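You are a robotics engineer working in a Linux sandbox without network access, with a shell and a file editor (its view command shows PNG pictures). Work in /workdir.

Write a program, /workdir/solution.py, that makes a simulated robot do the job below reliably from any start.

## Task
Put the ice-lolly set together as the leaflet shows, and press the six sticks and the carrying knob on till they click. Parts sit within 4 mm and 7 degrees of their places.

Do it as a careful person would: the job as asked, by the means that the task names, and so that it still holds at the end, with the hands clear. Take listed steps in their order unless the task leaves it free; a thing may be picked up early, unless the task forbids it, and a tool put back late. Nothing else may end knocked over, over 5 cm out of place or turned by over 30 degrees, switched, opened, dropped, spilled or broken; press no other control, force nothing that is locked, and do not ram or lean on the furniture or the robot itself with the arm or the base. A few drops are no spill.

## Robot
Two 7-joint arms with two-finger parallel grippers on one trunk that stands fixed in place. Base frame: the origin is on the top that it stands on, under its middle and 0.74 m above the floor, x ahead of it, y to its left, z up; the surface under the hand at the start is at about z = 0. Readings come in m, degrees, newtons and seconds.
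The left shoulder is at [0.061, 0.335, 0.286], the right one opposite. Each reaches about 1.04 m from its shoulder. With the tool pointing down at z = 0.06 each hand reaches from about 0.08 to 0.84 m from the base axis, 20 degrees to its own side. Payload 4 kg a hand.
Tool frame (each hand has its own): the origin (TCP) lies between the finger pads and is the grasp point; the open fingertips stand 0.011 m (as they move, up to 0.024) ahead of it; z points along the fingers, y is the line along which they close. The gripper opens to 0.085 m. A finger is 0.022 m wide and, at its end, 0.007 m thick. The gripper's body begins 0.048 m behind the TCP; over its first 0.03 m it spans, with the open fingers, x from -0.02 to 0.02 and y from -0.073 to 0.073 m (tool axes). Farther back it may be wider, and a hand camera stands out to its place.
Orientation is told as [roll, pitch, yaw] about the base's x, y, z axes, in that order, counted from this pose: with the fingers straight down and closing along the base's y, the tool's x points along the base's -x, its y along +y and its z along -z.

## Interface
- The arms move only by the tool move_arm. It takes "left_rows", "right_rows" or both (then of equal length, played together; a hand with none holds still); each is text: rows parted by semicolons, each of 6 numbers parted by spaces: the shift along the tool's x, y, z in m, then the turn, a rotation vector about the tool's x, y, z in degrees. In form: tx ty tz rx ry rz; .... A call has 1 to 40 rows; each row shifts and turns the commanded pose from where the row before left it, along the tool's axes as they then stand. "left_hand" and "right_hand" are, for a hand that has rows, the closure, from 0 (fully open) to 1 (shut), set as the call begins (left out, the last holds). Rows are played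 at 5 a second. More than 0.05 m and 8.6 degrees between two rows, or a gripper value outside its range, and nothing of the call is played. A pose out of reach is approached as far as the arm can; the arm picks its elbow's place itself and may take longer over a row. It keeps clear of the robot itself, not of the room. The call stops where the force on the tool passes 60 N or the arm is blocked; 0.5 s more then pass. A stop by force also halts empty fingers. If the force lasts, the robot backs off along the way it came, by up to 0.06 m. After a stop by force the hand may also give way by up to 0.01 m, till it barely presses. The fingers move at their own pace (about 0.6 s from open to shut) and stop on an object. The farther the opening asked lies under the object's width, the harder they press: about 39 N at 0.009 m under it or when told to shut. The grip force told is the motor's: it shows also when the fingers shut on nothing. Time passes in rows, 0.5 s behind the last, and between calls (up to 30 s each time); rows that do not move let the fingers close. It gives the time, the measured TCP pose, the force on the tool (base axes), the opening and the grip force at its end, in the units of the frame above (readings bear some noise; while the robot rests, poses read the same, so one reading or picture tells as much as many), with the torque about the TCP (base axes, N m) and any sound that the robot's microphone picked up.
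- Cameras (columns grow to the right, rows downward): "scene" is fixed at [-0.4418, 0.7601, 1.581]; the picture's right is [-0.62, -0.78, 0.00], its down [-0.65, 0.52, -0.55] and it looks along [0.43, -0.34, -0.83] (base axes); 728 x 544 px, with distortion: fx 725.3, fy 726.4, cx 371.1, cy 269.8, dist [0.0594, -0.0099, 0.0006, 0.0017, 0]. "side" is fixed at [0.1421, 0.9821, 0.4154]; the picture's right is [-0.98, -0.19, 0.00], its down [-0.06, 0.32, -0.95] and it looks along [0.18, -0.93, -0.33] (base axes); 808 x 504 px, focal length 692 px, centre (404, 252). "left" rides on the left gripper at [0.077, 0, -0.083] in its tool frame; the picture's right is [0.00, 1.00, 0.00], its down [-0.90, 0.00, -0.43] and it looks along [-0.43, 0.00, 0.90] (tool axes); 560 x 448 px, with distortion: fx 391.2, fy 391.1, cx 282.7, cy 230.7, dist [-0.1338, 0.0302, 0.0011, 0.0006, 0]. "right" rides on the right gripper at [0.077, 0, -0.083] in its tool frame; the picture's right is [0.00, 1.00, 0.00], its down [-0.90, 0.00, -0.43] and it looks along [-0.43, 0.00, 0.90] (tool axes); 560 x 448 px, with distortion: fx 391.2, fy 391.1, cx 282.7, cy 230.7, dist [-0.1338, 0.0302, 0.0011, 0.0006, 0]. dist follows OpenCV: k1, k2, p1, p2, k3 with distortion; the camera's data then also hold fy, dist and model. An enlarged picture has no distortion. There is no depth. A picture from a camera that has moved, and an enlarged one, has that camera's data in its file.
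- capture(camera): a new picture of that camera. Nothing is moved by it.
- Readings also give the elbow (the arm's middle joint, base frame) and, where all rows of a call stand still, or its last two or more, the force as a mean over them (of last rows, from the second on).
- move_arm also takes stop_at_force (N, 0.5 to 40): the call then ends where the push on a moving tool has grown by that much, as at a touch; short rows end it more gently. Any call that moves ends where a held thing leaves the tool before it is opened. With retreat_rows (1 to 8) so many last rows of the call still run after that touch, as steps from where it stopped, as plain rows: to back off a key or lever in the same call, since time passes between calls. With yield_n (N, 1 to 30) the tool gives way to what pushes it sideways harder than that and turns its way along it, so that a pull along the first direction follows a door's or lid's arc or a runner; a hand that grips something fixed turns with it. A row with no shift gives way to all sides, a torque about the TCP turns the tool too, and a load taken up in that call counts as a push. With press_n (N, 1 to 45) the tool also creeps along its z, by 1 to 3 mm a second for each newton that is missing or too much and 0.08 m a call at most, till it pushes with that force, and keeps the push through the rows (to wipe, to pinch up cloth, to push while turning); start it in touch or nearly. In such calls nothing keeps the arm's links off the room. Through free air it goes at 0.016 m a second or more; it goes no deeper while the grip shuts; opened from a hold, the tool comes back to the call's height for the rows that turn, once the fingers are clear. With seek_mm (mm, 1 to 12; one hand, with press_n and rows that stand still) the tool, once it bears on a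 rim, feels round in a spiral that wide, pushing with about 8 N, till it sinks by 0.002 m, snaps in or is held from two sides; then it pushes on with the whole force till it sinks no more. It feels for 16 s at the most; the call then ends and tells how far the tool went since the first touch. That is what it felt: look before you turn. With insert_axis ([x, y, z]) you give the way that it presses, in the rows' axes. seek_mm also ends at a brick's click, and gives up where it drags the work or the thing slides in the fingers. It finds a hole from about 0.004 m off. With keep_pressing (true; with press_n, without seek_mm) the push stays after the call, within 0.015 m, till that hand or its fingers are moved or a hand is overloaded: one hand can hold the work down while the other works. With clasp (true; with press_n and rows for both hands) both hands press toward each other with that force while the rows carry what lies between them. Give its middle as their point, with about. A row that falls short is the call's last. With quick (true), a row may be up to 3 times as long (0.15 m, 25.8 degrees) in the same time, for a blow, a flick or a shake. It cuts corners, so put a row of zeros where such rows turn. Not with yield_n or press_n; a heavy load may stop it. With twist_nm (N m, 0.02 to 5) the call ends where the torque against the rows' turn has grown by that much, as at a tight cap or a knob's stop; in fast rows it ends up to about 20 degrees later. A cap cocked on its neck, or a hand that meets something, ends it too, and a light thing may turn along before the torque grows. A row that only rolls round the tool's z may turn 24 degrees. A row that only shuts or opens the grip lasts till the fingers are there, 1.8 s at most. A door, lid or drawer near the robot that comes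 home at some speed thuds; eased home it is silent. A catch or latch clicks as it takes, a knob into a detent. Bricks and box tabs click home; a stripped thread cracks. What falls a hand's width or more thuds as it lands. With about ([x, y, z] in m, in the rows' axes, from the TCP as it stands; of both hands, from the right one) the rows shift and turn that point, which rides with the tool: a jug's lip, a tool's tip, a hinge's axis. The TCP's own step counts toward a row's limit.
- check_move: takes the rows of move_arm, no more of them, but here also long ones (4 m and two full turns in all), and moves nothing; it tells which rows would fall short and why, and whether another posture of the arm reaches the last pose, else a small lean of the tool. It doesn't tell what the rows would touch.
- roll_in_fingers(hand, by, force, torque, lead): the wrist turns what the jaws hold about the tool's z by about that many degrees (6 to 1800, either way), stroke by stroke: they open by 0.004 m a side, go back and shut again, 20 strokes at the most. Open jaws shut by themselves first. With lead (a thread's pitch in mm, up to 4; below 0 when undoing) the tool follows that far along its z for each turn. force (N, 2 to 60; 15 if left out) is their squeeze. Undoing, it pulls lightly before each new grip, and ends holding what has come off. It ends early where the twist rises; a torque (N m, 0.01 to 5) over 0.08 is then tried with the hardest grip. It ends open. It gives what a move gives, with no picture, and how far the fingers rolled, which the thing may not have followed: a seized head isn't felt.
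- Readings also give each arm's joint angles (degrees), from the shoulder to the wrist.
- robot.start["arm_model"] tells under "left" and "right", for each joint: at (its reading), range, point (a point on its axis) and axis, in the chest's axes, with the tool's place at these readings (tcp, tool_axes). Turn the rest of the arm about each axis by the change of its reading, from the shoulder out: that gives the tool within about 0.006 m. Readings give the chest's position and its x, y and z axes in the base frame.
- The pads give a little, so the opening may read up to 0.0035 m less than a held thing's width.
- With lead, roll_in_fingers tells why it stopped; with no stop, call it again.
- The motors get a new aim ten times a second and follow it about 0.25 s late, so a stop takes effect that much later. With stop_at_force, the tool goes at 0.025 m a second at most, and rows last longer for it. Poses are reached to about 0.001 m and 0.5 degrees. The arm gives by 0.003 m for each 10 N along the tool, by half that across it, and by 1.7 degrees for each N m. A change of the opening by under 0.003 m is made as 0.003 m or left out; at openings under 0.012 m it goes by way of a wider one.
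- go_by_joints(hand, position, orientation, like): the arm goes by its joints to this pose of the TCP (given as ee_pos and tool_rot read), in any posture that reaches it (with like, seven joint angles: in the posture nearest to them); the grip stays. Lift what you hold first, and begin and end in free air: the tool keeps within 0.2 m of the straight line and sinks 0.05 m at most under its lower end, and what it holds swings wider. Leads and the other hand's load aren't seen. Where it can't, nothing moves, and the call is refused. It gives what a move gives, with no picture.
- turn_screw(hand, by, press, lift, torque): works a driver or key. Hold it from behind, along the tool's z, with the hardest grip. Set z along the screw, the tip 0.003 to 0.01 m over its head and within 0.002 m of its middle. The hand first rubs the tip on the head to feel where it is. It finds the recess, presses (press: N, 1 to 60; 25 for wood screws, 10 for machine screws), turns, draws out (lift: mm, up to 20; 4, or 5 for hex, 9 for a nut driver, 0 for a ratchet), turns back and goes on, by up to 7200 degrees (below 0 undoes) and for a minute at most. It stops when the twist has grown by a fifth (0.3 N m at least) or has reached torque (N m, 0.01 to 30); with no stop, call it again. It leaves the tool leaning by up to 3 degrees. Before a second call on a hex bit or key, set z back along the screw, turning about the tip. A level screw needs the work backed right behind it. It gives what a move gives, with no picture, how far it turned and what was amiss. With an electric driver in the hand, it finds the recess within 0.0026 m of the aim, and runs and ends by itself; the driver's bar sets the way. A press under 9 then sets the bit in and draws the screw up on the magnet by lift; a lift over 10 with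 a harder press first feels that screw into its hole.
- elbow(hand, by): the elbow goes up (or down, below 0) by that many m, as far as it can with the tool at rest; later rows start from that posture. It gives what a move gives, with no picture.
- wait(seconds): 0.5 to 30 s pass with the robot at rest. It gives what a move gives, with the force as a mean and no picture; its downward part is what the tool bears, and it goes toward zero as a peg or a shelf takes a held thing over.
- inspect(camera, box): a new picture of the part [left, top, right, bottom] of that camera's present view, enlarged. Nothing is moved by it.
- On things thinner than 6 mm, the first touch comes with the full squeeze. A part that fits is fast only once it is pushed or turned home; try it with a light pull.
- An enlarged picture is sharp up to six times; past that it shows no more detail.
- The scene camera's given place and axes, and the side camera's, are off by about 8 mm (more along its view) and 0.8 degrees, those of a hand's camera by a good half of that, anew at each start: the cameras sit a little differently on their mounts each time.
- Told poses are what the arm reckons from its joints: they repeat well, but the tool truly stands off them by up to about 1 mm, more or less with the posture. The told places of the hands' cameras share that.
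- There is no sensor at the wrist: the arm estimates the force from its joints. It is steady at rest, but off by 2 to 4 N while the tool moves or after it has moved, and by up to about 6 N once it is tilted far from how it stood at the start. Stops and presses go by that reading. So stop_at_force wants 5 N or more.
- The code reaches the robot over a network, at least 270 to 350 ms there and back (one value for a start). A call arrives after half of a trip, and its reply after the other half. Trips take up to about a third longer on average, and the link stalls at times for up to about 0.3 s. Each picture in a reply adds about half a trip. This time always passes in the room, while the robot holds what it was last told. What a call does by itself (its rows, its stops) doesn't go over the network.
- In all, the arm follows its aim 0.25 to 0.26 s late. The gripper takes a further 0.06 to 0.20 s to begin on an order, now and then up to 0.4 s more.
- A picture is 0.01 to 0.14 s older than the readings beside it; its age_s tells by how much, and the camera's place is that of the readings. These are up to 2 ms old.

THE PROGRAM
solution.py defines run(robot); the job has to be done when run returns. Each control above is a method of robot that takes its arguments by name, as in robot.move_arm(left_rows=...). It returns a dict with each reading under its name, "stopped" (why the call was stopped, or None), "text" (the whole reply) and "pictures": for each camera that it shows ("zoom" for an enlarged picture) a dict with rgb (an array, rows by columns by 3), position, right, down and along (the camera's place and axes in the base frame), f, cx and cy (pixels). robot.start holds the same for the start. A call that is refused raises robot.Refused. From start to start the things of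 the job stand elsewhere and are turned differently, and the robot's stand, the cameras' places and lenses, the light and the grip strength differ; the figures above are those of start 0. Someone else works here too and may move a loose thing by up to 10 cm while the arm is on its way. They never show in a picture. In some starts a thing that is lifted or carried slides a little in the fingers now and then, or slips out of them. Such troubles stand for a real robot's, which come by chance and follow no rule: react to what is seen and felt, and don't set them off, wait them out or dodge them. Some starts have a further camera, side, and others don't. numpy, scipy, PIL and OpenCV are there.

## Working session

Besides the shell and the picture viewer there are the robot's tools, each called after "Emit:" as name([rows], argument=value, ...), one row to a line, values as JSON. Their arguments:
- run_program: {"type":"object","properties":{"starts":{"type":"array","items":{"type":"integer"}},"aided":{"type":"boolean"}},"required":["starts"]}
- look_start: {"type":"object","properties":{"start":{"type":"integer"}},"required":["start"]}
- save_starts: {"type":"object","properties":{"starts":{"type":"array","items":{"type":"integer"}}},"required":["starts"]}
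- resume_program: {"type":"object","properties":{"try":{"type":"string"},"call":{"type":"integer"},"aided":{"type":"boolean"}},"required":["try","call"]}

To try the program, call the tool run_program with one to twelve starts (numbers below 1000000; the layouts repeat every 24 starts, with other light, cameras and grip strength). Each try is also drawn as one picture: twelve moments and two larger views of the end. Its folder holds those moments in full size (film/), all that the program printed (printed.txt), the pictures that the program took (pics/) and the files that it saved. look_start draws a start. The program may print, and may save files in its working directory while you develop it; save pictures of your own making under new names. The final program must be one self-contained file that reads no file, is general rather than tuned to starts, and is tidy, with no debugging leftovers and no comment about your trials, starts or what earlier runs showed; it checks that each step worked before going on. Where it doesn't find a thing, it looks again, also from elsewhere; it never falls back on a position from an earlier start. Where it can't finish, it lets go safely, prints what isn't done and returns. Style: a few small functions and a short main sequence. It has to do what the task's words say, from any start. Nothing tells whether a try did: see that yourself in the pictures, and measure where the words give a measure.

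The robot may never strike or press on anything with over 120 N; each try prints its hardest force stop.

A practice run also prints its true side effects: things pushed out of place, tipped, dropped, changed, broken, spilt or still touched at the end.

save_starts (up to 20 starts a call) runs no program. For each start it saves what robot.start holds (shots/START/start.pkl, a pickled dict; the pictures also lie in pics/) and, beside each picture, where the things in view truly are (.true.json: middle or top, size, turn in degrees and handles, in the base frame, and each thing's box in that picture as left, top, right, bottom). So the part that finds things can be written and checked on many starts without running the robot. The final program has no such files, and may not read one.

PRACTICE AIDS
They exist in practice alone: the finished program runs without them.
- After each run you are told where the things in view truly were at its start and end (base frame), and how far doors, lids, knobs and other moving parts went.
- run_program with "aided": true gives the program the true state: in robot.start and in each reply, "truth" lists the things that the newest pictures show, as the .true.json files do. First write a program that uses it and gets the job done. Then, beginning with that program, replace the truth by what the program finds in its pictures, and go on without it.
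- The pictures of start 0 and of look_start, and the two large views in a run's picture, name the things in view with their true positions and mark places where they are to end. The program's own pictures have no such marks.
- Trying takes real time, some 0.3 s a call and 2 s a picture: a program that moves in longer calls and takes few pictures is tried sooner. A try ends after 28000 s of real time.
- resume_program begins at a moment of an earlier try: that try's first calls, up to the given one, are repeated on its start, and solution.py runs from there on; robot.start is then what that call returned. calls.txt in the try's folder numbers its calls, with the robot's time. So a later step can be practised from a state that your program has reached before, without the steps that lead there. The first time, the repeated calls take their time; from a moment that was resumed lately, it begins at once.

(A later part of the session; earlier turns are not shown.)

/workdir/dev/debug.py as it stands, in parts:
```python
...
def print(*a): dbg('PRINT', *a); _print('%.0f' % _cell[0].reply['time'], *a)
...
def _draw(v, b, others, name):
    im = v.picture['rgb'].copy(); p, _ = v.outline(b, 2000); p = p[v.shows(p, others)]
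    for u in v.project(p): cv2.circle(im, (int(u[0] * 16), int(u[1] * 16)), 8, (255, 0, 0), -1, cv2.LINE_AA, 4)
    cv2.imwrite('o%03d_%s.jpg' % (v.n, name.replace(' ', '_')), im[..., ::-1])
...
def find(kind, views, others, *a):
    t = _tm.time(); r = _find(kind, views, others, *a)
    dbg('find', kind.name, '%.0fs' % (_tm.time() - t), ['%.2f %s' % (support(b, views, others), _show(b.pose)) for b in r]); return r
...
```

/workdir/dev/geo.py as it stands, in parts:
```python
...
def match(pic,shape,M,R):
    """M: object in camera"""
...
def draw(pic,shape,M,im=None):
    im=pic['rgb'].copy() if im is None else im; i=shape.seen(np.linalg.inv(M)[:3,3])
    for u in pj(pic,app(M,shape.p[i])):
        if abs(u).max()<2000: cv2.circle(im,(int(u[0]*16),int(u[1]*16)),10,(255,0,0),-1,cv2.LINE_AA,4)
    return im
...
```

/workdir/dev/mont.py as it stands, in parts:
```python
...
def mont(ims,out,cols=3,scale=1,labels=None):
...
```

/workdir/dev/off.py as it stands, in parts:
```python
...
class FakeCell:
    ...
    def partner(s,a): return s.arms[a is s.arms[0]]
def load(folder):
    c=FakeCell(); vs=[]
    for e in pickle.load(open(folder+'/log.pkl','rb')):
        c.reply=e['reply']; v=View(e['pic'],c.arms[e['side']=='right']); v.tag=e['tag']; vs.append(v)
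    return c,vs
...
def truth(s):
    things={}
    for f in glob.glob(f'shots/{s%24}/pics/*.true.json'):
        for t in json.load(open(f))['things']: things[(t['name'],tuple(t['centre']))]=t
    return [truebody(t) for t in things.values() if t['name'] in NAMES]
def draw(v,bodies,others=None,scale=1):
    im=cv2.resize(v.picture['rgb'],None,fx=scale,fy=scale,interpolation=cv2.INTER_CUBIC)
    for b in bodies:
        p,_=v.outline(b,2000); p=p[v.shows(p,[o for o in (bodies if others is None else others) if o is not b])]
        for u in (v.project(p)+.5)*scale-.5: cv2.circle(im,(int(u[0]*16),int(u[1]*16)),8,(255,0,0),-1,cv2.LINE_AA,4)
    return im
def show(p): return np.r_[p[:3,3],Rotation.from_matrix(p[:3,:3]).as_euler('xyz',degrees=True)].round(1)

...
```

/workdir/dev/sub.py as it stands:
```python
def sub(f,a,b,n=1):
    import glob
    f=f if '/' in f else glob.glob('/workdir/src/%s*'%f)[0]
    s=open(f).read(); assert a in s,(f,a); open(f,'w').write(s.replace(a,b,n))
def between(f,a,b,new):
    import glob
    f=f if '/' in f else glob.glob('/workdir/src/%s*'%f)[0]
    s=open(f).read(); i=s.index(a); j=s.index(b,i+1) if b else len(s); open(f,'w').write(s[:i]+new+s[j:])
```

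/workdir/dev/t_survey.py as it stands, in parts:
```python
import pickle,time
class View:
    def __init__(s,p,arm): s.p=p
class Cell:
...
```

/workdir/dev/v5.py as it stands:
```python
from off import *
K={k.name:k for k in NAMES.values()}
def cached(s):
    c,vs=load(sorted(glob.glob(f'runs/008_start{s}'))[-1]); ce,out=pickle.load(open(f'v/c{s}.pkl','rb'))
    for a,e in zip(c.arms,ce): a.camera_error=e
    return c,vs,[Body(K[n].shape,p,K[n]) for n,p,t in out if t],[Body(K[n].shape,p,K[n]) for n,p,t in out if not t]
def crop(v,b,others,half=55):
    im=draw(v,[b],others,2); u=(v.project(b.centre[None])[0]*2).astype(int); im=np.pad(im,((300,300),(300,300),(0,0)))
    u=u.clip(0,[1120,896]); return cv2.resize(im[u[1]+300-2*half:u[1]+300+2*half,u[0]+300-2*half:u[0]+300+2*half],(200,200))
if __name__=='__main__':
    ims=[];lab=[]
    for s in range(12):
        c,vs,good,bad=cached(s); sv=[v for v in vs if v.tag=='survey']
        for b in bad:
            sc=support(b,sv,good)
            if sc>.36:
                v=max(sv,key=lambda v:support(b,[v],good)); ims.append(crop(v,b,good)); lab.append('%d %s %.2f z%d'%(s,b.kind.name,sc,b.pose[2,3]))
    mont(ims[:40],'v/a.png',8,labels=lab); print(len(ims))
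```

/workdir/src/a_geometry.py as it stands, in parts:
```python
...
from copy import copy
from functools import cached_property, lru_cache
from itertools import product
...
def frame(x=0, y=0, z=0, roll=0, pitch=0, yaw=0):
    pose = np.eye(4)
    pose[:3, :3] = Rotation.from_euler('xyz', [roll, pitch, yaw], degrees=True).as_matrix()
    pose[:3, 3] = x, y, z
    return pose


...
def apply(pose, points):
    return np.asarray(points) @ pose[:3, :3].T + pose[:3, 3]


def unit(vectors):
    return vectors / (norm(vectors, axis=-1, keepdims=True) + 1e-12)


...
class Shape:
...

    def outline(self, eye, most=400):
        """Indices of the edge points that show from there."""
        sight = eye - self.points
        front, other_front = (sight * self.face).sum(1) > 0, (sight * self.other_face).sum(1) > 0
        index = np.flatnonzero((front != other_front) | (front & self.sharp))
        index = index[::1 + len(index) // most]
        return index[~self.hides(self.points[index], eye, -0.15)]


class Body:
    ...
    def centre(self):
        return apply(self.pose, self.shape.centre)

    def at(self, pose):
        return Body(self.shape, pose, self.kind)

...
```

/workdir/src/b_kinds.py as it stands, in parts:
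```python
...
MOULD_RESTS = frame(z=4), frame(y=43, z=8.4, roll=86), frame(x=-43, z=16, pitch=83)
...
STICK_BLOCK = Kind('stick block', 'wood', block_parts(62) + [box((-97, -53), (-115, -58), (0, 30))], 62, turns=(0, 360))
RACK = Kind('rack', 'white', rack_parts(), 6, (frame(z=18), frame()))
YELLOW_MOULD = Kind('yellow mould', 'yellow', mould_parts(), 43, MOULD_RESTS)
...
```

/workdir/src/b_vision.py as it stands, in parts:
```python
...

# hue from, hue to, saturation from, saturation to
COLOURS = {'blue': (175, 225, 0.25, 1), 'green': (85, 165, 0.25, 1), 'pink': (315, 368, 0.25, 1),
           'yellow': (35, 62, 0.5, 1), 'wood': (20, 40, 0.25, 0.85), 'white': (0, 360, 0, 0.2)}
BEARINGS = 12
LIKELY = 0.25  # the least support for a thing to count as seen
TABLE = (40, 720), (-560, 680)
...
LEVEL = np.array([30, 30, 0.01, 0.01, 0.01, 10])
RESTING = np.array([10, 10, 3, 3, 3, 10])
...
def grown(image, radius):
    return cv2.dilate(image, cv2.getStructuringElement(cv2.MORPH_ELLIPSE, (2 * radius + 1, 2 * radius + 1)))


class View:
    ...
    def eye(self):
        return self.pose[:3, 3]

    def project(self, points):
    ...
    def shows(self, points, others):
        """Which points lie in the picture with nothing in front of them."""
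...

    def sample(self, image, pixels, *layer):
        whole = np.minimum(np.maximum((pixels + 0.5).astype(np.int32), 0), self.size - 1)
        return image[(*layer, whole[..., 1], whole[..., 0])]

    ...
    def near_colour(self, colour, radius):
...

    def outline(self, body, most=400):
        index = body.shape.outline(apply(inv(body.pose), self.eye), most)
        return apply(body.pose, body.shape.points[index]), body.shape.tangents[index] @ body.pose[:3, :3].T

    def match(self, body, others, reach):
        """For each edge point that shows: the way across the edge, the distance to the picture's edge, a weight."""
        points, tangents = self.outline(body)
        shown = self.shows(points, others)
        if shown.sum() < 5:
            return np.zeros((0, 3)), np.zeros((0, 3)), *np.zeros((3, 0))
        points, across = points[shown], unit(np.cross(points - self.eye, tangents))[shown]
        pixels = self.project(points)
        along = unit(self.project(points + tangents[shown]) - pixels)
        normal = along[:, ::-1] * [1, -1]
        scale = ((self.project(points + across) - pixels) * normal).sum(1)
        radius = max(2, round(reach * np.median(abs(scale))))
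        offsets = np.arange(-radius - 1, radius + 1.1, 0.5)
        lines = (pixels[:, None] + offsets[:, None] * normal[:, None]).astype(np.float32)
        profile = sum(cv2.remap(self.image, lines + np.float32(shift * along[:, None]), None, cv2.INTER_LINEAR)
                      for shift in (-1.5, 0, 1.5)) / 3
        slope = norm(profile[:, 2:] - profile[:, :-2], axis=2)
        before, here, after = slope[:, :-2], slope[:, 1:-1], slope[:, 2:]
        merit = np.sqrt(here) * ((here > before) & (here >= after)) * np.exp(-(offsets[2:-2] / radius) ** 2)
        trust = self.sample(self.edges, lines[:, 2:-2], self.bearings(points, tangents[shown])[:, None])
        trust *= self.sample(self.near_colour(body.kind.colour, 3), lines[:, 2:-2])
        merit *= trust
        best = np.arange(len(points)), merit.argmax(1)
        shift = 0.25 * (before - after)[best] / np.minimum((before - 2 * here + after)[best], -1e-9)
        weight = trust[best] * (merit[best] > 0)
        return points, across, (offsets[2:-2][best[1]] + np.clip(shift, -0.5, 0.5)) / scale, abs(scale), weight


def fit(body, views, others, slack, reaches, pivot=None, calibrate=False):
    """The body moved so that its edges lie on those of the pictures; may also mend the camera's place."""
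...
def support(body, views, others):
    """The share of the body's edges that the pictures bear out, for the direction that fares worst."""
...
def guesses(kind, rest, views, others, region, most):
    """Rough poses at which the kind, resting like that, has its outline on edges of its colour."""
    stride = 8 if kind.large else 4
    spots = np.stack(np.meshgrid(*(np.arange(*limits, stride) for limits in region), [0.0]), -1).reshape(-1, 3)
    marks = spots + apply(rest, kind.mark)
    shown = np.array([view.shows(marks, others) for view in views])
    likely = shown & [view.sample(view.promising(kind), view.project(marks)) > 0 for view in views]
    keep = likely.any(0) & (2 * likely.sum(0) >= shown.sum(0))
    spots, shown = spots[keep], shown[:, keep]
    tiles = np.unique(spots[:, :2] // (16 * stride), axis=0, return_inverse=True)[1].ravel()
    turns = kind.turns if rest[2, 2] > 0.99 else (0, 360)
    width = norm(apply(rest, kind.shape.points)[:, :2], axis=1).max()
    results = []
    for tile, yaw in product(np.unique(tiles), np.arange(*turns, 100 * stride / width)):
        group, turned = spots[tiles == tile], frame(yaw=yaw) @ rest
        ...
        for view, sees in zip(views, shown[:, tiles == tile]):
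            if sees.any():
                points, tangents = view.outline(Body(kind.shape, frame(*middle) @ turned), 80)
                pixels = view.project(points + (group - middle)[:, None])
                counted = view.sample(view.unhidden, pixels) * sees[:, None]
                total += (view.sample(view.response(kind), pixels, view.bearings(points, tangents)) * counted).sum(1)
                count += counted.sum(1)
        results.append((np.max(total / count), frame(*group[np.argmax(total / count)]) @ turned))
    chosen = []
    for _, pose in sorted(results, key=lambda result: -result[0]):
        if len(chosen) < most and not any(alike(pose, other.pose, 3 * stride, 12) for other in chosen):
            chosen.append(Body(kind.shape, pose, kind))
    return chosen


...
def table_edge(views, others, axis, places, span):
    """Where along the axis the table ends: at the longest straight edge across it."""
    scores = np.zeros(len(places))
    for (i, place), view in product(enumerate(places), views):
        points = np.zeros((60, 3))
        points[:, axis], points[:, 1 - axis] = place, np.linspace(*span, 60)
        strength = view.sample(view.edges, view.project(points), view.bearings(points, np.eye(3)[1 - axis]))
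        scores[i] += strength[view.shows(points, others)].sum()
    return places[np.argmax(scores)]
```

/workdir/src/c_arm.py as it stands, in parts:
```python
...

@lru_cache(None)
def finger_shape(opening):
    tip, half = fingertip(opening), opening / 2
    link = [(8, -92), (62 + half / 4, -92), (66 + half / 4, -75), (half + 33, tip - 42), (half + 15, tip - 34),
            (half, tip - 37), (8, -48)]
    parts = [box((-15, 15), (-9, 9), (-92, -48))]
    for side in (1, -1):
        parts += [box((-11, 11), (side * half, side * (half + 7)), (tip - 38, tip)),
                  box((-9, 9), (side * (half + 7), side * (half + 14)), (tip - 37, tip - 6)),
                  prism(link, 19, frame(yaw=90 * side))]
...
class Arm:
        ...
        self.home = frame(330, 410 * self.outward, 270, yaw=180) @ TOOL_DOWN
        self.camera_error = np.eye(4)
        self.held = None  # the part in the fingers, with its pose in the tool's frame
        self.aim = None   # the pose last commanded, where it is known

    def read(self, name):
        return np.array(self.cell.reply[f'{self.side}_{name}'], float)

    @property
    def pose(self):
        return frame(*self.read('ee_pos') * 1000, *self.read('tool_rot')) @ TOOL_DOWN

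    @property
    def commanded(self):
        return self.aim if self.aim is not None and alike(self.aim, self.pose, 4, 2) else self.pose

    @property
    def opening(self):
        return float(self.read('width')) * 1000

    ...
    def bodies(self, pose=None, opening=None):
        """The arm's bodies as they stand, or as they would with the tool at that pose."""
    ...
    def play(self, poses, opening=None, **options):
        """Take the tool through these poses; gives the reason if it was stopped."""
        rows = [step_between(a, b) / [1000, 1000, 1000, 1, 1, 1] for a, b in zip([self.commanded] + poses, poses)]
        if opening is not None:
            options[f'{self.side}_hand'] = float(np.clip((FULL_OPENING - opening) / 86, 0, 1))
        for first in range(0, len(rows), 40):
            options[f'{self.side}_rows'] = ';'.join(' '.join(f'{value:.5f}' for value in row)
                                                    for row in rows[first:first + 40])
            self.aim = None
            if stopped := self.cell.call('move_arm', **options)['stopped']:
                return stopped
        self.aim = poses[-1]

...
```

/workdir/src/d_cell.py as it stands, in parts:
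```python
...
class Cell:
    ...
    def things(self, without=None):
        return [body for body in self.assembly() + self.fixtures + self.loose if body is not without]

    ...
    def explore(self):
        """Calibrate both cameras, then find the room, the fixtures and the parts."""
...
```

```bash
cd /workdir; L() { sed 's/ q \[[^]]*\] ey[-0-9]*//' runs/$1/log.txt | awk -v a=$2 -v b=$3 '$2>=a && $2<=b' | cut -c1-${4:-170}; }; L 010_start10 80 142 200 | grep -v 'find ' | grep -v 'plan_picking'; echo; L 010_start6 115 142; grep -h off runs/010_start8/log.txt | head -20
```

```text
 38    82  .  L 14  328.9 409.9 269.7 w85.1 F -1.4 0.2 0.5 
 38    82 room 0.0s (np.int64(703), np.int64(-583))
 38    82 PRINT the right arm has no clear way
 39   113  . wait R 1 conds=0.5 329.9 -410.1 270.6 w85.1 F -1.3 1.9 0.1 
 39   113 PRINT the right arm has no clear way
 40   115  . wait R 1 conds=0.5 329.9 -410.1 270.6 w85.1 F -1.4 1.8 0.0 
 40   115 PRINT the right arm has no clear way
 41   118  . wait R 1 conds=0.5 329.9 -410.1 270.6 w85.1 F -1.4 1.9 0.0 
 42   125  .  R 26 _hand=0.31 222.9 327.6 137.0 w59.2 F -0.5 1.1 0.1 
 42   125    off -2.4 -0.2 -1.2 -0.1 -0.0 0.3
 43   126  . elbow R 1 by=0.1 223.3 327.4 137.1 w59.2 F -0.1 1.0 -0.3 
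 44   126 refit rack v44 sup 0.69 d -0.0 -0.9 -0.5 -0.0 0.0 0.2 at 221.3 327.0 17.5 -0.0 0.0 73.7
 45   128  .  R 2 _hand=0.6 223.9 328.0 87.5 w34.4 F 0.5 0.1 0.5 
 45   128    off -2.7 0.3 -2.1 -0.0 0.1 0.1
 46   131  .  R 1 force=9 224.0 328.0 51.5 w34.0 F 0.7 0.8 1.3 
 46   131    off -2.8 0.3 -1.1 0.1 0.1 0.1
 47   132  .  R 1 _hand=0.99 223.9 328.0 51.7 w19.6 F 0.6 0.5 1.2 
 47   132    off -2.7 0.3 -1.3 -0.0 0.1 0.1
 48   134  .  R 5  226.5 327.9 114.8 w0.0 F 0.0 0.2 -0.1 stopped in row 5 (right hand): the held thing left the tool; the commanded pose is now the measured one
 48   134    off -2.5 -0.7 11.9 0.1 -0.0 -0.1
 48   134 PRINT the right arm was stopped: stopped in row 5 (right hand): the held thing left the tool; the commanded pose is now the measured one
 49   135  . wait R 1 conds=0.5 226.7 328.3 114.8 w0.0 F -0.2 -0.3 0.2 
 50   136  .  R 1 _hand=0.78 226.7 328.3 114.9 w18.9 F -0.2 -0.3 0.3 
 51   137  .  R 1  226.8 327.7 154.7 w18.9 F -0.2 0.9 0.7 
 51   137 PRINT the right arm has no clear way
 52   139  . wait R 1 conds=0.5 226.6 328.0 155.1 w18.9 F -0.5 0.5 0.2 
 53   140  .  R 1  226.7 327.3 195.1 w18.9 F 0.6 2.1 -0.5 
 53   140 PRINT the right arm has no clear way
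 54   142  . wait R 1 conds=0.5 226.7 327.4 195.1 w18.9 F 0.6 2.0 0.2 

 40   119  .  R 13 _hand=0.44 452.0 -31.4 118.4 w48.3 F -0.5 -0.6 -0.6 
 41   119 refit white stick v41 sup 0.58 d -0.3 0.3 -0.7 -0.1 0.2 0.6 at 426.0 -49.0 12.8 77.6 -0.5 -99.7
 42   121  .  R 2 _hand=0.73 442.4 -29.4 69.6 w23.2 F -0.2 -1.2 0.6 
 43   124  .  R 1 force=9 436.5 -28.5 40.9 w23.2 F -1.2 -0.5 1.6 stopped in row 1 (right hand): the force on the tool changed by as much as was asked; the commanded pose 
 43   124    off -0.2 0.1 -4.6 -0.0 -0.1 -0.0
 43   124 PRINT the fingers met something on their way to the white stick
 44   125  . wait R 1 conds=0.5 436.8 -28.7 40.8 w23.2 F -0.6 -0.6 0.7 
 45   126  .  R 1  445.4 -30.1 80.3 w23.2 F 0.3 -1.7 -0.1 
 46   130  .  R 14  329.2 -410.1 270.1 w23.2 F 1.0 -3.0 0.1 
 46   130 plan_picking 0.3s ('76', 'yellow mould', '335.9 306.9 8.2 86.8 0.2 -41.8', 'right', 40.3, 48.3, '300.7 267.5 26.4 -0.2 10.8 -131.9')
 46   130 plan_picking 0.3s ('79', 'yellow mould', '335.9 306.9 8.2 86.8 0.2 -41.8', 'right', 40.3, 48.3, '300.7 267.5 26.4 -0.2 10.8 -131.9')
 46   130 plan_picking 0.1s ('8', 'green stick', '605.4 -250.1 13.1 103.1 -0.2 173.0', 'right', 48.5, 62.5, '605.7 -247.9 25.0 0.2 1.1 83.0')
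 46   130 plan_picking 0.1s ('8', 'green stick', '605.4 -250.1 13.1 103.1 -0.2 173.0', 'right', 48.5, 62.5, '605.7 -247.9 25.0 0.2 1.1 83.0')
 46   130 plan_picking 0.1s ('12', 'green stick', '204.8 175.9 12.2 102.0 -0.4 111.6', 'right', 48.5, 62.5, '206.6 176.5 24.1 -0.4 0.0 -158.4')
 46   130 plan_picking 0.1s ('9', 'green stick', '204.8 175.9 12.2 102.0 -0.4 111.6', 'right', 48.5, 62.5, '206.6 176.5 24.1 -0.4 0.0 -158.4')
 46   130 plan_picking 0.2s ('30', 'green stick', '500.1 -158.7 12.7 102.3 0.1 -147.1', 'right', 9, 23, '525.4 -198.0 39.1 -0.1 -12.7 122.9')
 46   130 plan_picking 0.3s ('30', 'green stick', '500.1 -158.7 12.7 102.3 0.1 -147.1', 'right', 9, 23, '525.4 -198.0 39.1 -0.1 -12.7 122.9')
 46   130 plan_picking 0.1s ('25', 'white stick', '422.1 -347.5 12.9 103.1 0.0 -120.8', 'right', 9, 23, '452.8 -365.8 37.5 -0.0 -11.9 149.2')
 46   130 plan_picking 0.2s ('25', 'white stick', '422.1 -347.5 12.9 103.1 0.0 -120.8', 'right', 9, 23, '452.8 -365.8 37.5 -0.0 -11.9 149.2')
 46   130 plan_picking 0.6s None
 46   130 plan_picking 0.2s ('15', 'white stick', '426.0 -49.0 12.8 77.6 -0.5 -99.7', 'left', 8.8, 22.8, '435.5 -28.1 36.4 12.4 0.5 80.3')
 46   130 plan_picking 0.2s ('15', 'white stick', '426.0 -49.0 12.8 77.6 -0.5 -99.7', 'left', 8.8, 22.8, '435.5 -28.1 36.4 12.4 0.5 80.3')
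 47   136  .  L 15 _hand=0.44 452.8 -30.5 119.3 w48.3 F -1.4 -0.6 0.3 
 48   138  . elbow L 1 by=0.1 453.0 -30.3 119.6 w48.3 F -1.1 -0.2 0.2 
 49   138 refit white stick v49 sup 0.64 d 0.4 -0.9 1.0 0.6 -0.3 0.3 at 424.7 -49.2 12.2 78.2 -0.8 -100.0
 50   140  .  L 2 _hand=0.73 440.4 -28.8 69.7 w23.2 F 1.8 1.1 1.1 
 51   142  .  L 1 force=9 434.5 -28.1 40.2 w23.2 F 0.8 -0.1 2.0 stopped in row 1 (left hand): the force on the tool changed by as much as was asked; the commanded pose no
 51   142    off -0.1 0.6 -4.5 -0.0 0.1 -0.1
 51   142 PRINT the fingers met something on their way to the white stick
112   246    off -2.3 1.0 0.1 -0.1 0.3 0.2
135   287    off 0.8 2.1 0.1 -0.0 0.0 -0.0
136   288    off 1.3 2.5 0.2 0.6 -0.0 0.0
162   338    off -2.4 -1.3 1.6 0.1 0.1 0.6
165   341    off -2.7 -1.5 1.9 -0.1 -0.0 0.4
171   357    off 1.8 2.6 0.0 0.3 0.1 0.4
173   359    off 2.1 1.8 -0.9 -0.1 -0.1 0.2
175   361    off 2.2 2.1 -1.0 0.2 0.1 0.2
177   363    off 1.7 1.6 -0.7 0.1 0.1 0.4
178   366    off 1.8 1.2 -3.4 0.4 0.2 0.3
179   370    off 0.0 -0.8 5.0 -0.3 0.6 0.1
181   373    off 0.2 1.8 14.2 0.1 -0.7 0.0
205   425    off 1.4 -2.1 0.7 -0.2 -0.1 -0.2
207   429    off -1.6 2.2 14.7 0.0 0.1 -0.0
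231   477    off 0.4 0.5 -22.3 0.1 0.0 0.4
238   487    off 0.8 0.5 -3.3 -0.4 0.6 -0.3
241   493    off -0.7 -1.6 16.7 -0.2 -0.4 0.1
265   547    off 1.0 0.3 -3.6 0.3 0.1 0.0
268   554    off -2.0 -0.0 14.4 0.4 -0.1 -0.0
281   576    off 0.8 -0.6 -22.8 0.2 -0.1 0.0
```

```bash
cd /workdir; export OMP_NUM_THREADS=1 OPENBLAS_NUM_THREADS=1
grep -h 'refit rack' runs/010_start8/log.txt | awk '{printf "%s:(%s %s) ", $2,$16,$17}'; echo
python3 - <<'E'
import sys; sys.path.insert(0,'dev')
from sub import *
between('b_v','class View:','    @property\n    def pose','''def colour_bits(rgb):
    """For each pixel, one bit for each colour that is found close by."""
    greys = rgb[(rgb.min(2) > 0.7 * rgb.max(2)) & (abs(rgb.max(2) - 0.55) < 0.35)]
    cast = np.median(greys, 0) if len(greys) > 2000 else np.ones(3, np.float32)
    hue, saturation, value = cv2.split(cv2.cvtColor(rgb * (cast.mean() / cast), cv2.COLOR_RGB2HSV))
    masks = [((hue - low) % 360 <= high - low) & (saturation >= pale) & (saturation <= full) & (value > dark)
             for low, high, pale, full, dark in COLOURS.values()]
    return sum(grown(mask.astype(np.uint8), 3) << bit for bit, mask in enumerate(masks))


def edge_field(image):
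    """For each pixel, the strength of the edge there and the cosine and sine of twice its bearing, in hundredths."""
    right, down = (cv2.Sobel(image, cv2.CV_32F, *order, scale=1 / 8) for order in ((1, 0), (0, 1)))
    xx, xy, yy = (cv2.GaussianBlur((a * b).sum(2), (0, 0), 1) for a, b in ((right, right), (right, down), (down, down)))
    energy = xx + yy + 1e-9
    field = np.dstack([np.clip((np.sqrt(energy) - 0.003) / 0.008, 0, 1), (xx - yy) / energy, 2 * xy / energy])
    return np.round(100 * field).astype(np.int8)


def edge_trust(field, bearing):
    """How surely (0 to 1) there is an edge whose normal has that bearing, in radians."""
    strength, cos, sin = np.moveaxis(field, -1, 0) * np.float32(0.01)
    return strength * np.clip(cos * np.float32(np.cos(2 * bearing)) + sin * np.float32(np.sin(2 * bearing)), 0, 1) ** 2


class View:
    """A picture of a hand camera, with what is needed to lay shapes over it."""

    def __init__(self, picture, arm):
        self.arm, self.picture = arm, picture
        self.told = frame(*np.array(picture['position']) * 1000)
        self.told[:3, :3] = Rotation.from_matrix(np.c_[picture['right'], picture['down'], picture['along']]).as_matrix()
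        self.size = np.array(picture['rgb'].shape[1::-1])
        image = cv2.GaussianBlur(np.sqrt(picture['rgb'].astype(np.float32) / 255), (0, 0), 0.8)
        self.image, self.colours, self.edges = (image * 65000).astype(np.uint16), colour_bits(image ** 2), edge_field(image)
        self.blockers = arm.bodies()[:1] + arm.cell.partner(arm).bodies()

''')
between('b_v','    def sample(','    def outline(','''    def covers(self, body):
        """Whether any of the body can be in the picture."""
        x, y, z = apply(inv(self.pose), body.centre)
        return max(abs(x) - 0.82 * z, abs(y) - 0.66 * z) < 1.3 * body.shape.radius

    def sample(self, image, pixels):
        whole = np.minimum(np.maximum((pixels + 0.5).astype(np.int32), 0), self.size - 1)
        return image[whole[..., 1], whole[..., 0]]

    def coloured(self, kind):
        return self.colours >> list(COLOURS).index(kind.colour) & 1

    def unhidden(self):
        """The pixels that the fingers leave free, without the picture's border."""
        mask = np.pad(np.ones(self.size[::-1] - 2, np.uint8), 1)
        fingers = self.blockers[0]
        for piece in fingers.shape.pieces:
            cv2.fillConvexPoly(mask, cv2.convexHull(self.project(apply(fingers.pose, piece)).astype(np.int32)), 0)
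        return cv2.erode(mask, np.ones((7, 7)))

    @lru_cache(8)
    def response(self, kind):
        """At half size and by bearing, the edges next to the kind's colour, spread so that a rough guess meets them
        (64 stands for none, 0 for out of sight); and at full size, where the kind might be at all."""
        free, radius = self.unhidden(), 4 if kind.large else 2
        edges = self.edges * (self.coloured(kind) & free).astype(np.int8)[..., None]
        layers = np.array([cv2.blur(grown(edge_trust(edges, bearing), radius), (2 * radius + 1,) * 2)[::2, ::2]
                           for bearing in np.arange(BEARINGS) * np.pi / BEARINGS])
        layers -= 0.5 * layers.mean(0)
        busy = np.array([cv2.blur(layer, (21, 21)) for layer in layers.clip(0)])
        both_ways = np.minimum(busy, np.roll(busy, BEARINGS // 2, 0)).max(0) > 0.025
        likely = grown(self.coloured(kind), 6) if kind.large and kind is not RACK else both_ways.repeat(2, 0).repeat(2, 1)
        return (64.5 + 100 * layers).astype(np.uint8) * free[::2, ::2], likely > 0

    def bearings(self, points, tangents):
        along = self.project(points + tangents) - self.project(points)
        return np.arctan2(along[..., 0], -along[..., 1])

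    def votes(self, kind, poses, shifts):
        """For each level shift of each pose: the response summed along the outline, and the number of points."""
        sights = unit(apply_each(inv(poses), self.eye[None])[:, 0] - kind.shape.centre)
        index = np.array([kind.shape.sketch(*sight) for sight in np.round(7 * sights).tolist()])
        points = apply_each(poses, kind.shape.points[index])
        tangents = apply_each(poses, kind.shape.points[index] + kind.shape.tangents[index]) - points
        layer = np.round(self.bearings(points, tangents) * BEARINGS / np.pi).astype(np.int32) % BEARINGS
        base, *moved = (self.project(points + step) / 2 for step in np.eye(3, k=-1))
        layers = self.response(kind)[0]
        column, row = (np.clip(np.c_[np.ones(len(shifts)), shifts].astype(np.float32) @ np.float32(
            [base[..., i] + 0.5, *((each - base)[..., i] for each in moved)]).reshape(3, -1), 0, layers.shape[2 - i] - 1)
            .astype(np.int32) for i in (0, 1))
        values = layers.take((layer.ravel() * layers.shape[1] + row) * layers.shape[2] + column).reshape(-1, *index.shape)
        count = np.count_nonzero(values, 2)
        return (values.sum(2, dtype=np.int32) - 64 * count) / 100, count

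''')
sub('b_v','''        points, tangents = self.outline(body)
        shown = self.shows(points, others)
        if shown.sum() < 5:
''','''        points, tangents = self.outline(body) if self.covers(body) else np.zeros((2, 0, 3))
        shown = self.shows(points, others) if len(points) else []
        if sum(shown) < 5:
''')
sub('b_v','''                      for shift in (-1.5, 0, 1.5)) / 3
''','''                      .astype(np.float32) for shift in (-1.5, 0, 1.5))
''')
sub('b_v','''        trust = self.sample(self.edges, lines[:, 2:-2], self.bearings(points, tangents[shown])[:, None])
        trust *= self.sample(self.near_colour(body.kind.colour, 3), lines[:, 2:-2])
''','''        trust = edge_trust(self.sample(self.edges, lines[:, 2:-2]), np.arctan2(normal[:, 1:], normal[:, :1]))
        trust *= self.sample(self.coloured(body.kind), lines[:, 2:-2])
''')
sub('b_v','''    def outline(self, body, most=400):
        index = body.shape.outline(apply(inv(body.pose), self.eye), most)
''','''    def outline(self, body):
        index = body.shape.outline(apply(inv(body.pose), self.eye))
''')
between('b_v','    likely = shown &','    chosen = []','''    likely = shown & [view.sample(view.response(kind)[1], view.project(marks)) for view in views]
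    keep = likely.any(0) & (2 * likely.sum(0) >= shown.sum(0))
    spots, shown = spots[keep], shown[:, keep]
    tiles = np.unique(spots[:, :2] // (12 * stride), axis=0, return_inverse=True)[1].ravel()
    turns = kind.turns if rest[2, 2] > 0.99 else (0, 360)
    width = norm(apply(rest, kind.shape.points)[:, :2], axis=1).max()
    poses = np.array([frame(yaw=yaw) @ rest for yaw in np.arange(*turns, 100 * stride / width)])
    results = []
    for tile in np.unique(tiles):
        group = spots[tiles == tile]
        middle, tally = group.mean(0), np.zeros((2, len(group), len(poses)))
        for view, sees in zip(views, shown[:, tiles == tile]):
            if sees.any():
                tally[:, sees] += view.votes(kind, frame(*middle) @ poses, (group - middle)[sees, :2])
        scores = tally[0] / (tally[1] + 30)
        results += [(scores[:, i].max(), frame(*group[scores[:, i].argmax()]) @ poses[i]) for i in np.argsort(-scores.max(0))[:8]]
''')
sub('b_v','''        strength = view.sample(view.edges, view.project(points), view.bearings(points, np.eye(3)[1 - axis]))
''','''        strength = edge_trust(view.sample(view.edges, view.project(points)), view.bearings(points, np.eye(3)[1 - axis]))
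''')
between('b_v','# hue from','BEARINGS','''# hue from, hue to, saturation from, saturation to, brightness from
COLOURS = {'blue': (175, 225, 0.25, 1, 0.1), 'green': (85, 165, 0.25, 1, 0.1), 'pink': (315, 368, 0.25, 1, 0.1),
           'yellow': (35, 62, 0.5, 1, 0.1), 'wood': (20, 40, 0.25, 0.85, 0.1), 'white': (0, 360, 0, 0.2, 0.25)}
''')
sub('a_','def unit(','''def apply_each(poses, points):
    return points @ poses[:, :3, :3].transpose(0, 2, 1) + poses[:, None, :3, 3]


def unit(''')
sub('a_','''-0.15)]

''','''-0.15)]

    @lru_cache(None)
    def sketch(self, *sight):
        """Indices of 64 of the edge points that show from that direction."""
        index = self.outline(self.centre + 400 * unit(np.array(sight)), 120)
        return index[np.linspace(0, len(index) - 1, 64).astype(int)]

''')
sub('a_','from functools import cached_property, lru_cache','from functools import lru_cache')
# no tracking of the commanded pose
import re
f='/workdir/src/c_arm.py'; s=open(f).read()
s=re.sub(r'    @property\n    def commanded.*?\n\n','',s,flags=re.S)
s=re.sub(r' *self\.aim = .*\n','',s).replace('self.commanded','self.pose'); open(f,'w').write(s)
sub('dev/off.py',"v.outline(b,2000)","v.outline(b)"); sub('dev/debug.py',"v.outline(b, 2000)","v.outline(b)")
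E
cat > dev/v6.py <<'E'
from v5 import *
import resource
class R_: pass
# the real explore() on stored pictures
for s in map(int,sys.argv[1:]):
    t0=time.process_time(); c0,vs,good,bad=cached(s); R_.start=c0.reply; c=Cell(R_)
    for v in vs: v.arm=c.arms[v.arm.side=='left']
    for a in c.arms: a.go_home=lambda:None
    cal={a:[v for v in vs if v.arm is a and v.tag=='cal'] for a in c.arms}
    c.survey_with=lambda a:[v for v in vs if v.arm is a and v.tag=='survey']; c.look=lambda a,*x:cal[a].pop(0)
    t1=time.process_time(); c.explore(); sv=[v for v in vs if v.tag=='survey']; out=[]
    for b in c.things():
        if not b.kind: continue
        g=min([x for x in good if x.kind is b.kind],key=lambda x:norm(x.centre-b.centre)); e=norm(g.centre-b.centre); sp=support(b,sv,c.things(b))
        if e>2.5 or sp<.4 or (g.pose[:3,2]@b.pose[:3,2])<.99: out.append('%s e%.0f s%.2f'%(b.kind.name,e,sp))
    print(s,'views %.0fs explore %.0fs'%(t1-t0,time.process_time()-t1),'MB',resource.getrusage(0).ru_maxrss//1024,len(c.loose),out,flush=True)
E
(python3 dev/v6.py 0 1 2 3 4 5 & python3 dev/v6.py 6 7 8 9 10 11; wait) 2>&1 | cut -c1-250
```

```text
118:(239.5 375.3) 129:(334.1 70.5) 133:(333.9 70.7) 138:(334.0 70.6) 146:(334.0 69.9) 164:(333.9 70.2) 190:(333.9 70.6) 220:(333.8 70.2) 221:(333.7 70.0) 246:(333.5 69.8) 248:(333.5 69.8) 250:(333.4 69.9) 278:(333.4 70.1) 306:(332.5 68.4) 308:(332.5 68.1) 357:(332.9 69.7) 359:(333.0 69.9) 361:(333.1 69.8) 417:(332.3 70.0) 470:(332.3 68.0) 472:(332.3 67.7) 482:(332.3 67.7) 542:(332.4 68.1) 571:(332.4 68.0) 581:(332.1 67.5) 637:(332.2 67.8) 665:(332.1 68.2) 
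6 views 1s explore 31s MB 188 14 ['leaflet e5 s0.50', 'yellow mould e3 s0.53']
0 views 1s explore 32s MB 186 14 ['leaflet e4 s0.57']
7 views 1s explore 31s MB 233 14 ['green stick e0 s0.40']
1 views 1s explore 33s MB 237 14 ['leaflet e3 s0.49']
8 views 1s explore 30s MB 243 14 ['leaflet e3 s0.57']
2 views 1s explore 30s MB 237 14 []
9 views 1s explore 29s MB 244 13 ['leaflet e5 s0.58', 'stick block e57 s0.52']
3 views 1s explore 31s MB 244 14 ['leaflet e107 s0.52']
10 views 1s explore 29s MB 244 14 ['leaflet e9 s0.65']
4 views 1s explore 28s MB 252 13 ['leaflet e5 s0.37', 'stick block e57 s0.50']
11 views 1s explore 30s MB 250 13 ['yellow mould e16 s0.40']
5 views 1s explore 28s MB 252 14 ['leaflet e4 s0.74']
```

```bash
cd /workdir; export OMP_NUM_THREADS=1 OPENBLAS_NUM_THREADS=1
cat > dev/v7.py <<'E'
from v5 import *
import cProfile,pstats
ims=[]
for s in (4,9):
    c0,vs,good,bad=cached(s); sv=[v for v in vs if v.tag=='survey']; oth=good[:2]
    T=[b for b in good if b.kind is STICK_BLOCK][0]; print(s,'true',show(T.pose),support(T,sv,oth))
    for g in guesses(STICK_BLOCK,np.eye(4),sv,oth,TABLE,8):
        f=fit(g,sv,oth,LEVEL,(10,7,4,2,1.5)); print('  ',show(g.pose),show(f.pose),'%.2f'%support(f,sv,oth))
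    f=find(STICK_BLOCK,sv,oth,1,[np.eye(4)])[0]; v=max(sv,key=lambda v:len(v.match(f,oth,2)[0])); ims+= [draw(v,[f],oth),draw(v,[T],oth)]
s=11;c0,vs,good,bad=cached(s); sv=[v for v in vs if v.tag=='survey']; oth=good[:5]
T=[b for b in good if b.kind is YELLOW_MOULD]; print([(show(t.pose),round(support(t,sv,oth),2)) for t in T])
F=find(YELLOW_MOULD,sv,oth,3,MOULD_RESTS); print([(show(t.pose),round(support(t,sv,oth),2)) for t in F])
for v in sv:
    if v.arm.side=='left' and len(v.match(F[-1],oth,2)[0]): ims.append(draw(v,F,oth))
mont(ims[:6],'v/a.png',3)
E
python3 dev/v7.py
```

```text
4 true [ 405.6 -250.7   -0.    -0.    -0.   -90.1] 0.44541585227694913
   [ 408.  -248.     0.     0.     0.   -88.8] [ 405.6 -250.7   -0.    -0.    -0.   -90.1] 0.44
   [ 408.  -248.     0.     0.     0.    90.4] [ 405.7 -250.7   -0.    -0.     0.    89.9] 0.48
   [392.  312.    0.    0.    0.   90.4] [392.8 310.9   0.    0.   -0.   91.9] 0.23
   [392.  312.    0.    0.    0.  -88.8] [392.8 310.9  -0.   -0.    0.  -88.1] 0.23
   [ 408.  -176.     0.     0.     0.    90.4] [ 405.8 -173.2   -0.    -0.    -0.    89.9] 0.06
   [ 408.  -176.     0.     0.     0.   -88.8] [ 405.7 -178.6   -0.    -0.     0.   -90.1] 0.08
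   [ 408.  -328.     0.     0.     0.    90.4] [ 405.5 -328.3   -0.    -0.     0.    89.8] 0.09
   [ 408.  -328.     0.     0.     0.   -88.8] [ 405.4 -328.3   -0.     0.    -0.   -90.2] 0.08
9 true [ 405.7 -249.3   -0.    -0.    -0.   -90. ] 0.4621292048941253
   [ 408.  -248.     0.     0.     0.   -88.8] [ 405.7 -249.4   -0.    -0.    -0.   -90. ] 0.46
   [ 408.  -248.     0.     0.     0.    90.4] [ 405.7 -249.3   -0.    -0.     0.    90.1] 0.47
   [408.  288.    0.    0.    0.   90.4] [403.7 289.8   0.   -0.    0.   89.8] 0.26
   [408.  288.    0.    0.    0.  -88.8] [403.7 289.9   0.    0.    0.  -90.2] 0.25
   [ 408.  -176.     0.     0.     0.    90.4] [ 405.7 -171.5   -0.    -0.    -0.    90.1] 0.07
   [ 408.  -328.     0.     0.     0.   -88.8] [ 405.7 -327.    -0.    -0.    -0.   -90.1] 0.08
   [ 408.  -328.     0.     0.     0.    90.4] [ 405.7 -327.2   -0.    -0.     0.    89.9] 0.09
   [ 408.  -176.     0.     0.     0.   -88.8] [ 405.7 -171.9   -0.    -0.     0.   -89.9] 0.06
[(array([522.5, 382.7,  -0.3,  -0.9,  -0.1, 173.2]), np.float64(0.73)), (array([522.6, 381. ,   2.9,   0.5,   0.2, 173.2]), np.float64(0.63)), (array([273.4, 450.1,   6.9,  85.1,   0.4, 170.2]), np.float64(0.33))]
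[(array([522.6, 382.6,  -0.3,   0.9,   0. ,  -6.5]), np.float64(0.73)), (array([277.5, 465.7,   5.1,  84.3,   1.2, 171.9]), np.float64(0.4))]
```

View /workdir/v/a.png

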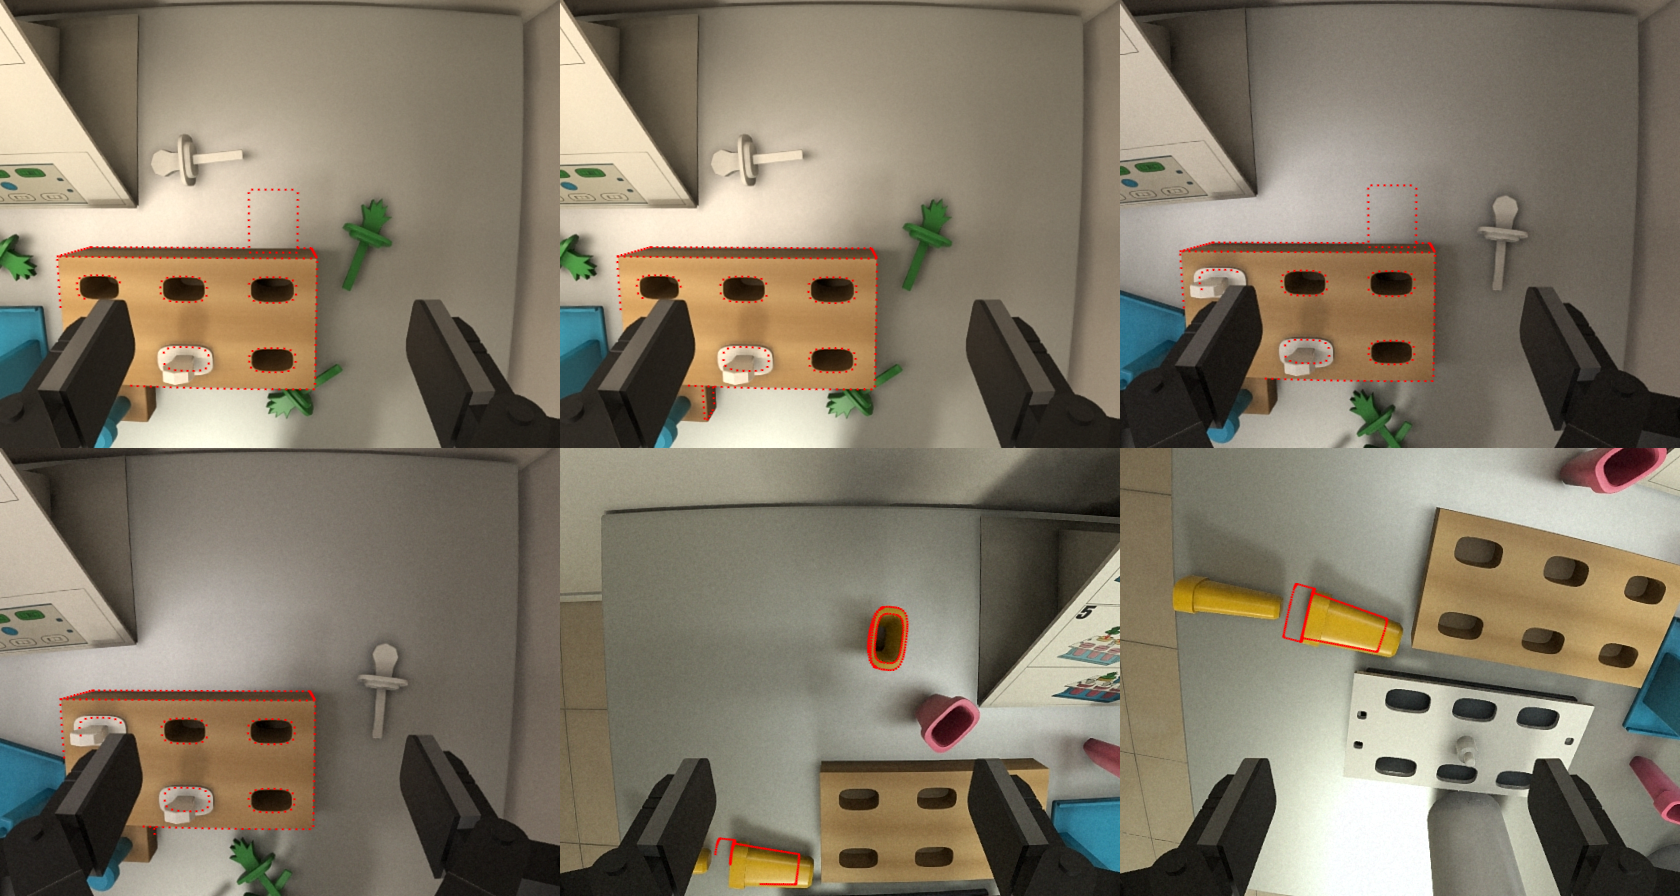

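```bash
cd /workdir; export OMP_NUM_THREADS=1 OPENBLAS_NUM_THREADS=1
cat > dev/v7.py <<'E'
from v5 import *
ims=[]
def zoom(v,b,oth,half=70,k=3):
    im=draw(v,[b],oth,k); raw=cv2.resize(v.picture['rgb'],None,fx=k,fy=k,interpolation=cv2.INTER_CUBIC); u=(v.project(b.centre[None])[0]*k).astype(int)
    f=lambda im:np.pad(im,((300,300),(300,300),(0,0)))[u[1]+300-k*half*2//3:u[1]+300+k*half*2//3,u[0]+300-k*half:u[0]+300+k*half]
    return [f(raw),f(im)]
for s in (11,6):
    c0,vs,good,bad=cached(s); sv=[v for v in vs if v.tag=='survey']; oth=good[:5]
    for f in glob.glob(f'shots/{s}/pics/*scene.true.json'):
        print([(t['centre'],t['size'],t['yaw'],t['tilt']) for t in json.load(open(f))['things'] if 'yellow' in t['name']])
    for T in truth(s):
        if T.kind is YELLOW_MOULD and T.centre[2]<30:
            if 18<T.centre[2]: T=T.at(frame(*T.centre)@frame(yaw=-68-180)@frame(pitch=83)@frame(z=-43))
            v=max(sv,key=lambda v:len(v.match(T,oth,2)[0])); F=fit(T,sv,oth,RESTING,(4,3,2,1.5))
            print(show(T.pose),show(F.pose),support(F,sv,oth)); ims+=zoom(v,F,oth)
mont(ims,'v/a.png',4)
E
python3 dev/v7.py
```

```text
[([0.523, 0.382, 0.043], [0.049, 0.027, 0.086], -7.0, 0), ([0.293, 0.602, 0.021], [0.049, 0.027, 0.086], -68.0, 83), ([0.281, 0.493, 0.012], [0.049, 0.027, 0.086], 172.0, 86)]
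[309.  562.4  15.8   0.   83.  112. ] [311.1 561.9  15.3   0.5  82.6 115.9] 0.0748348884174052
[275.  450.5   9.   86.    0.  172. ] [274.7 449.4   6.6  85.4  -0.3 171.9] 0.3381324311022811
[([0.308, 0.275, 0.012], [0.049, 0.027, 0.086], 139.0, 86), ([0.549, 0.479, 0.043], [0.049, 0.027, 0.086], 5.0, 0), ([0.497, 0.373, 0.043], [0.049, 0.027, 0.086], -176.0, 0)]
[279.9 242.6   9.   86.    0.  139. ] [281.4 241.1  11.5  88.6   0.4 141.6] 0.14040288822402194
```

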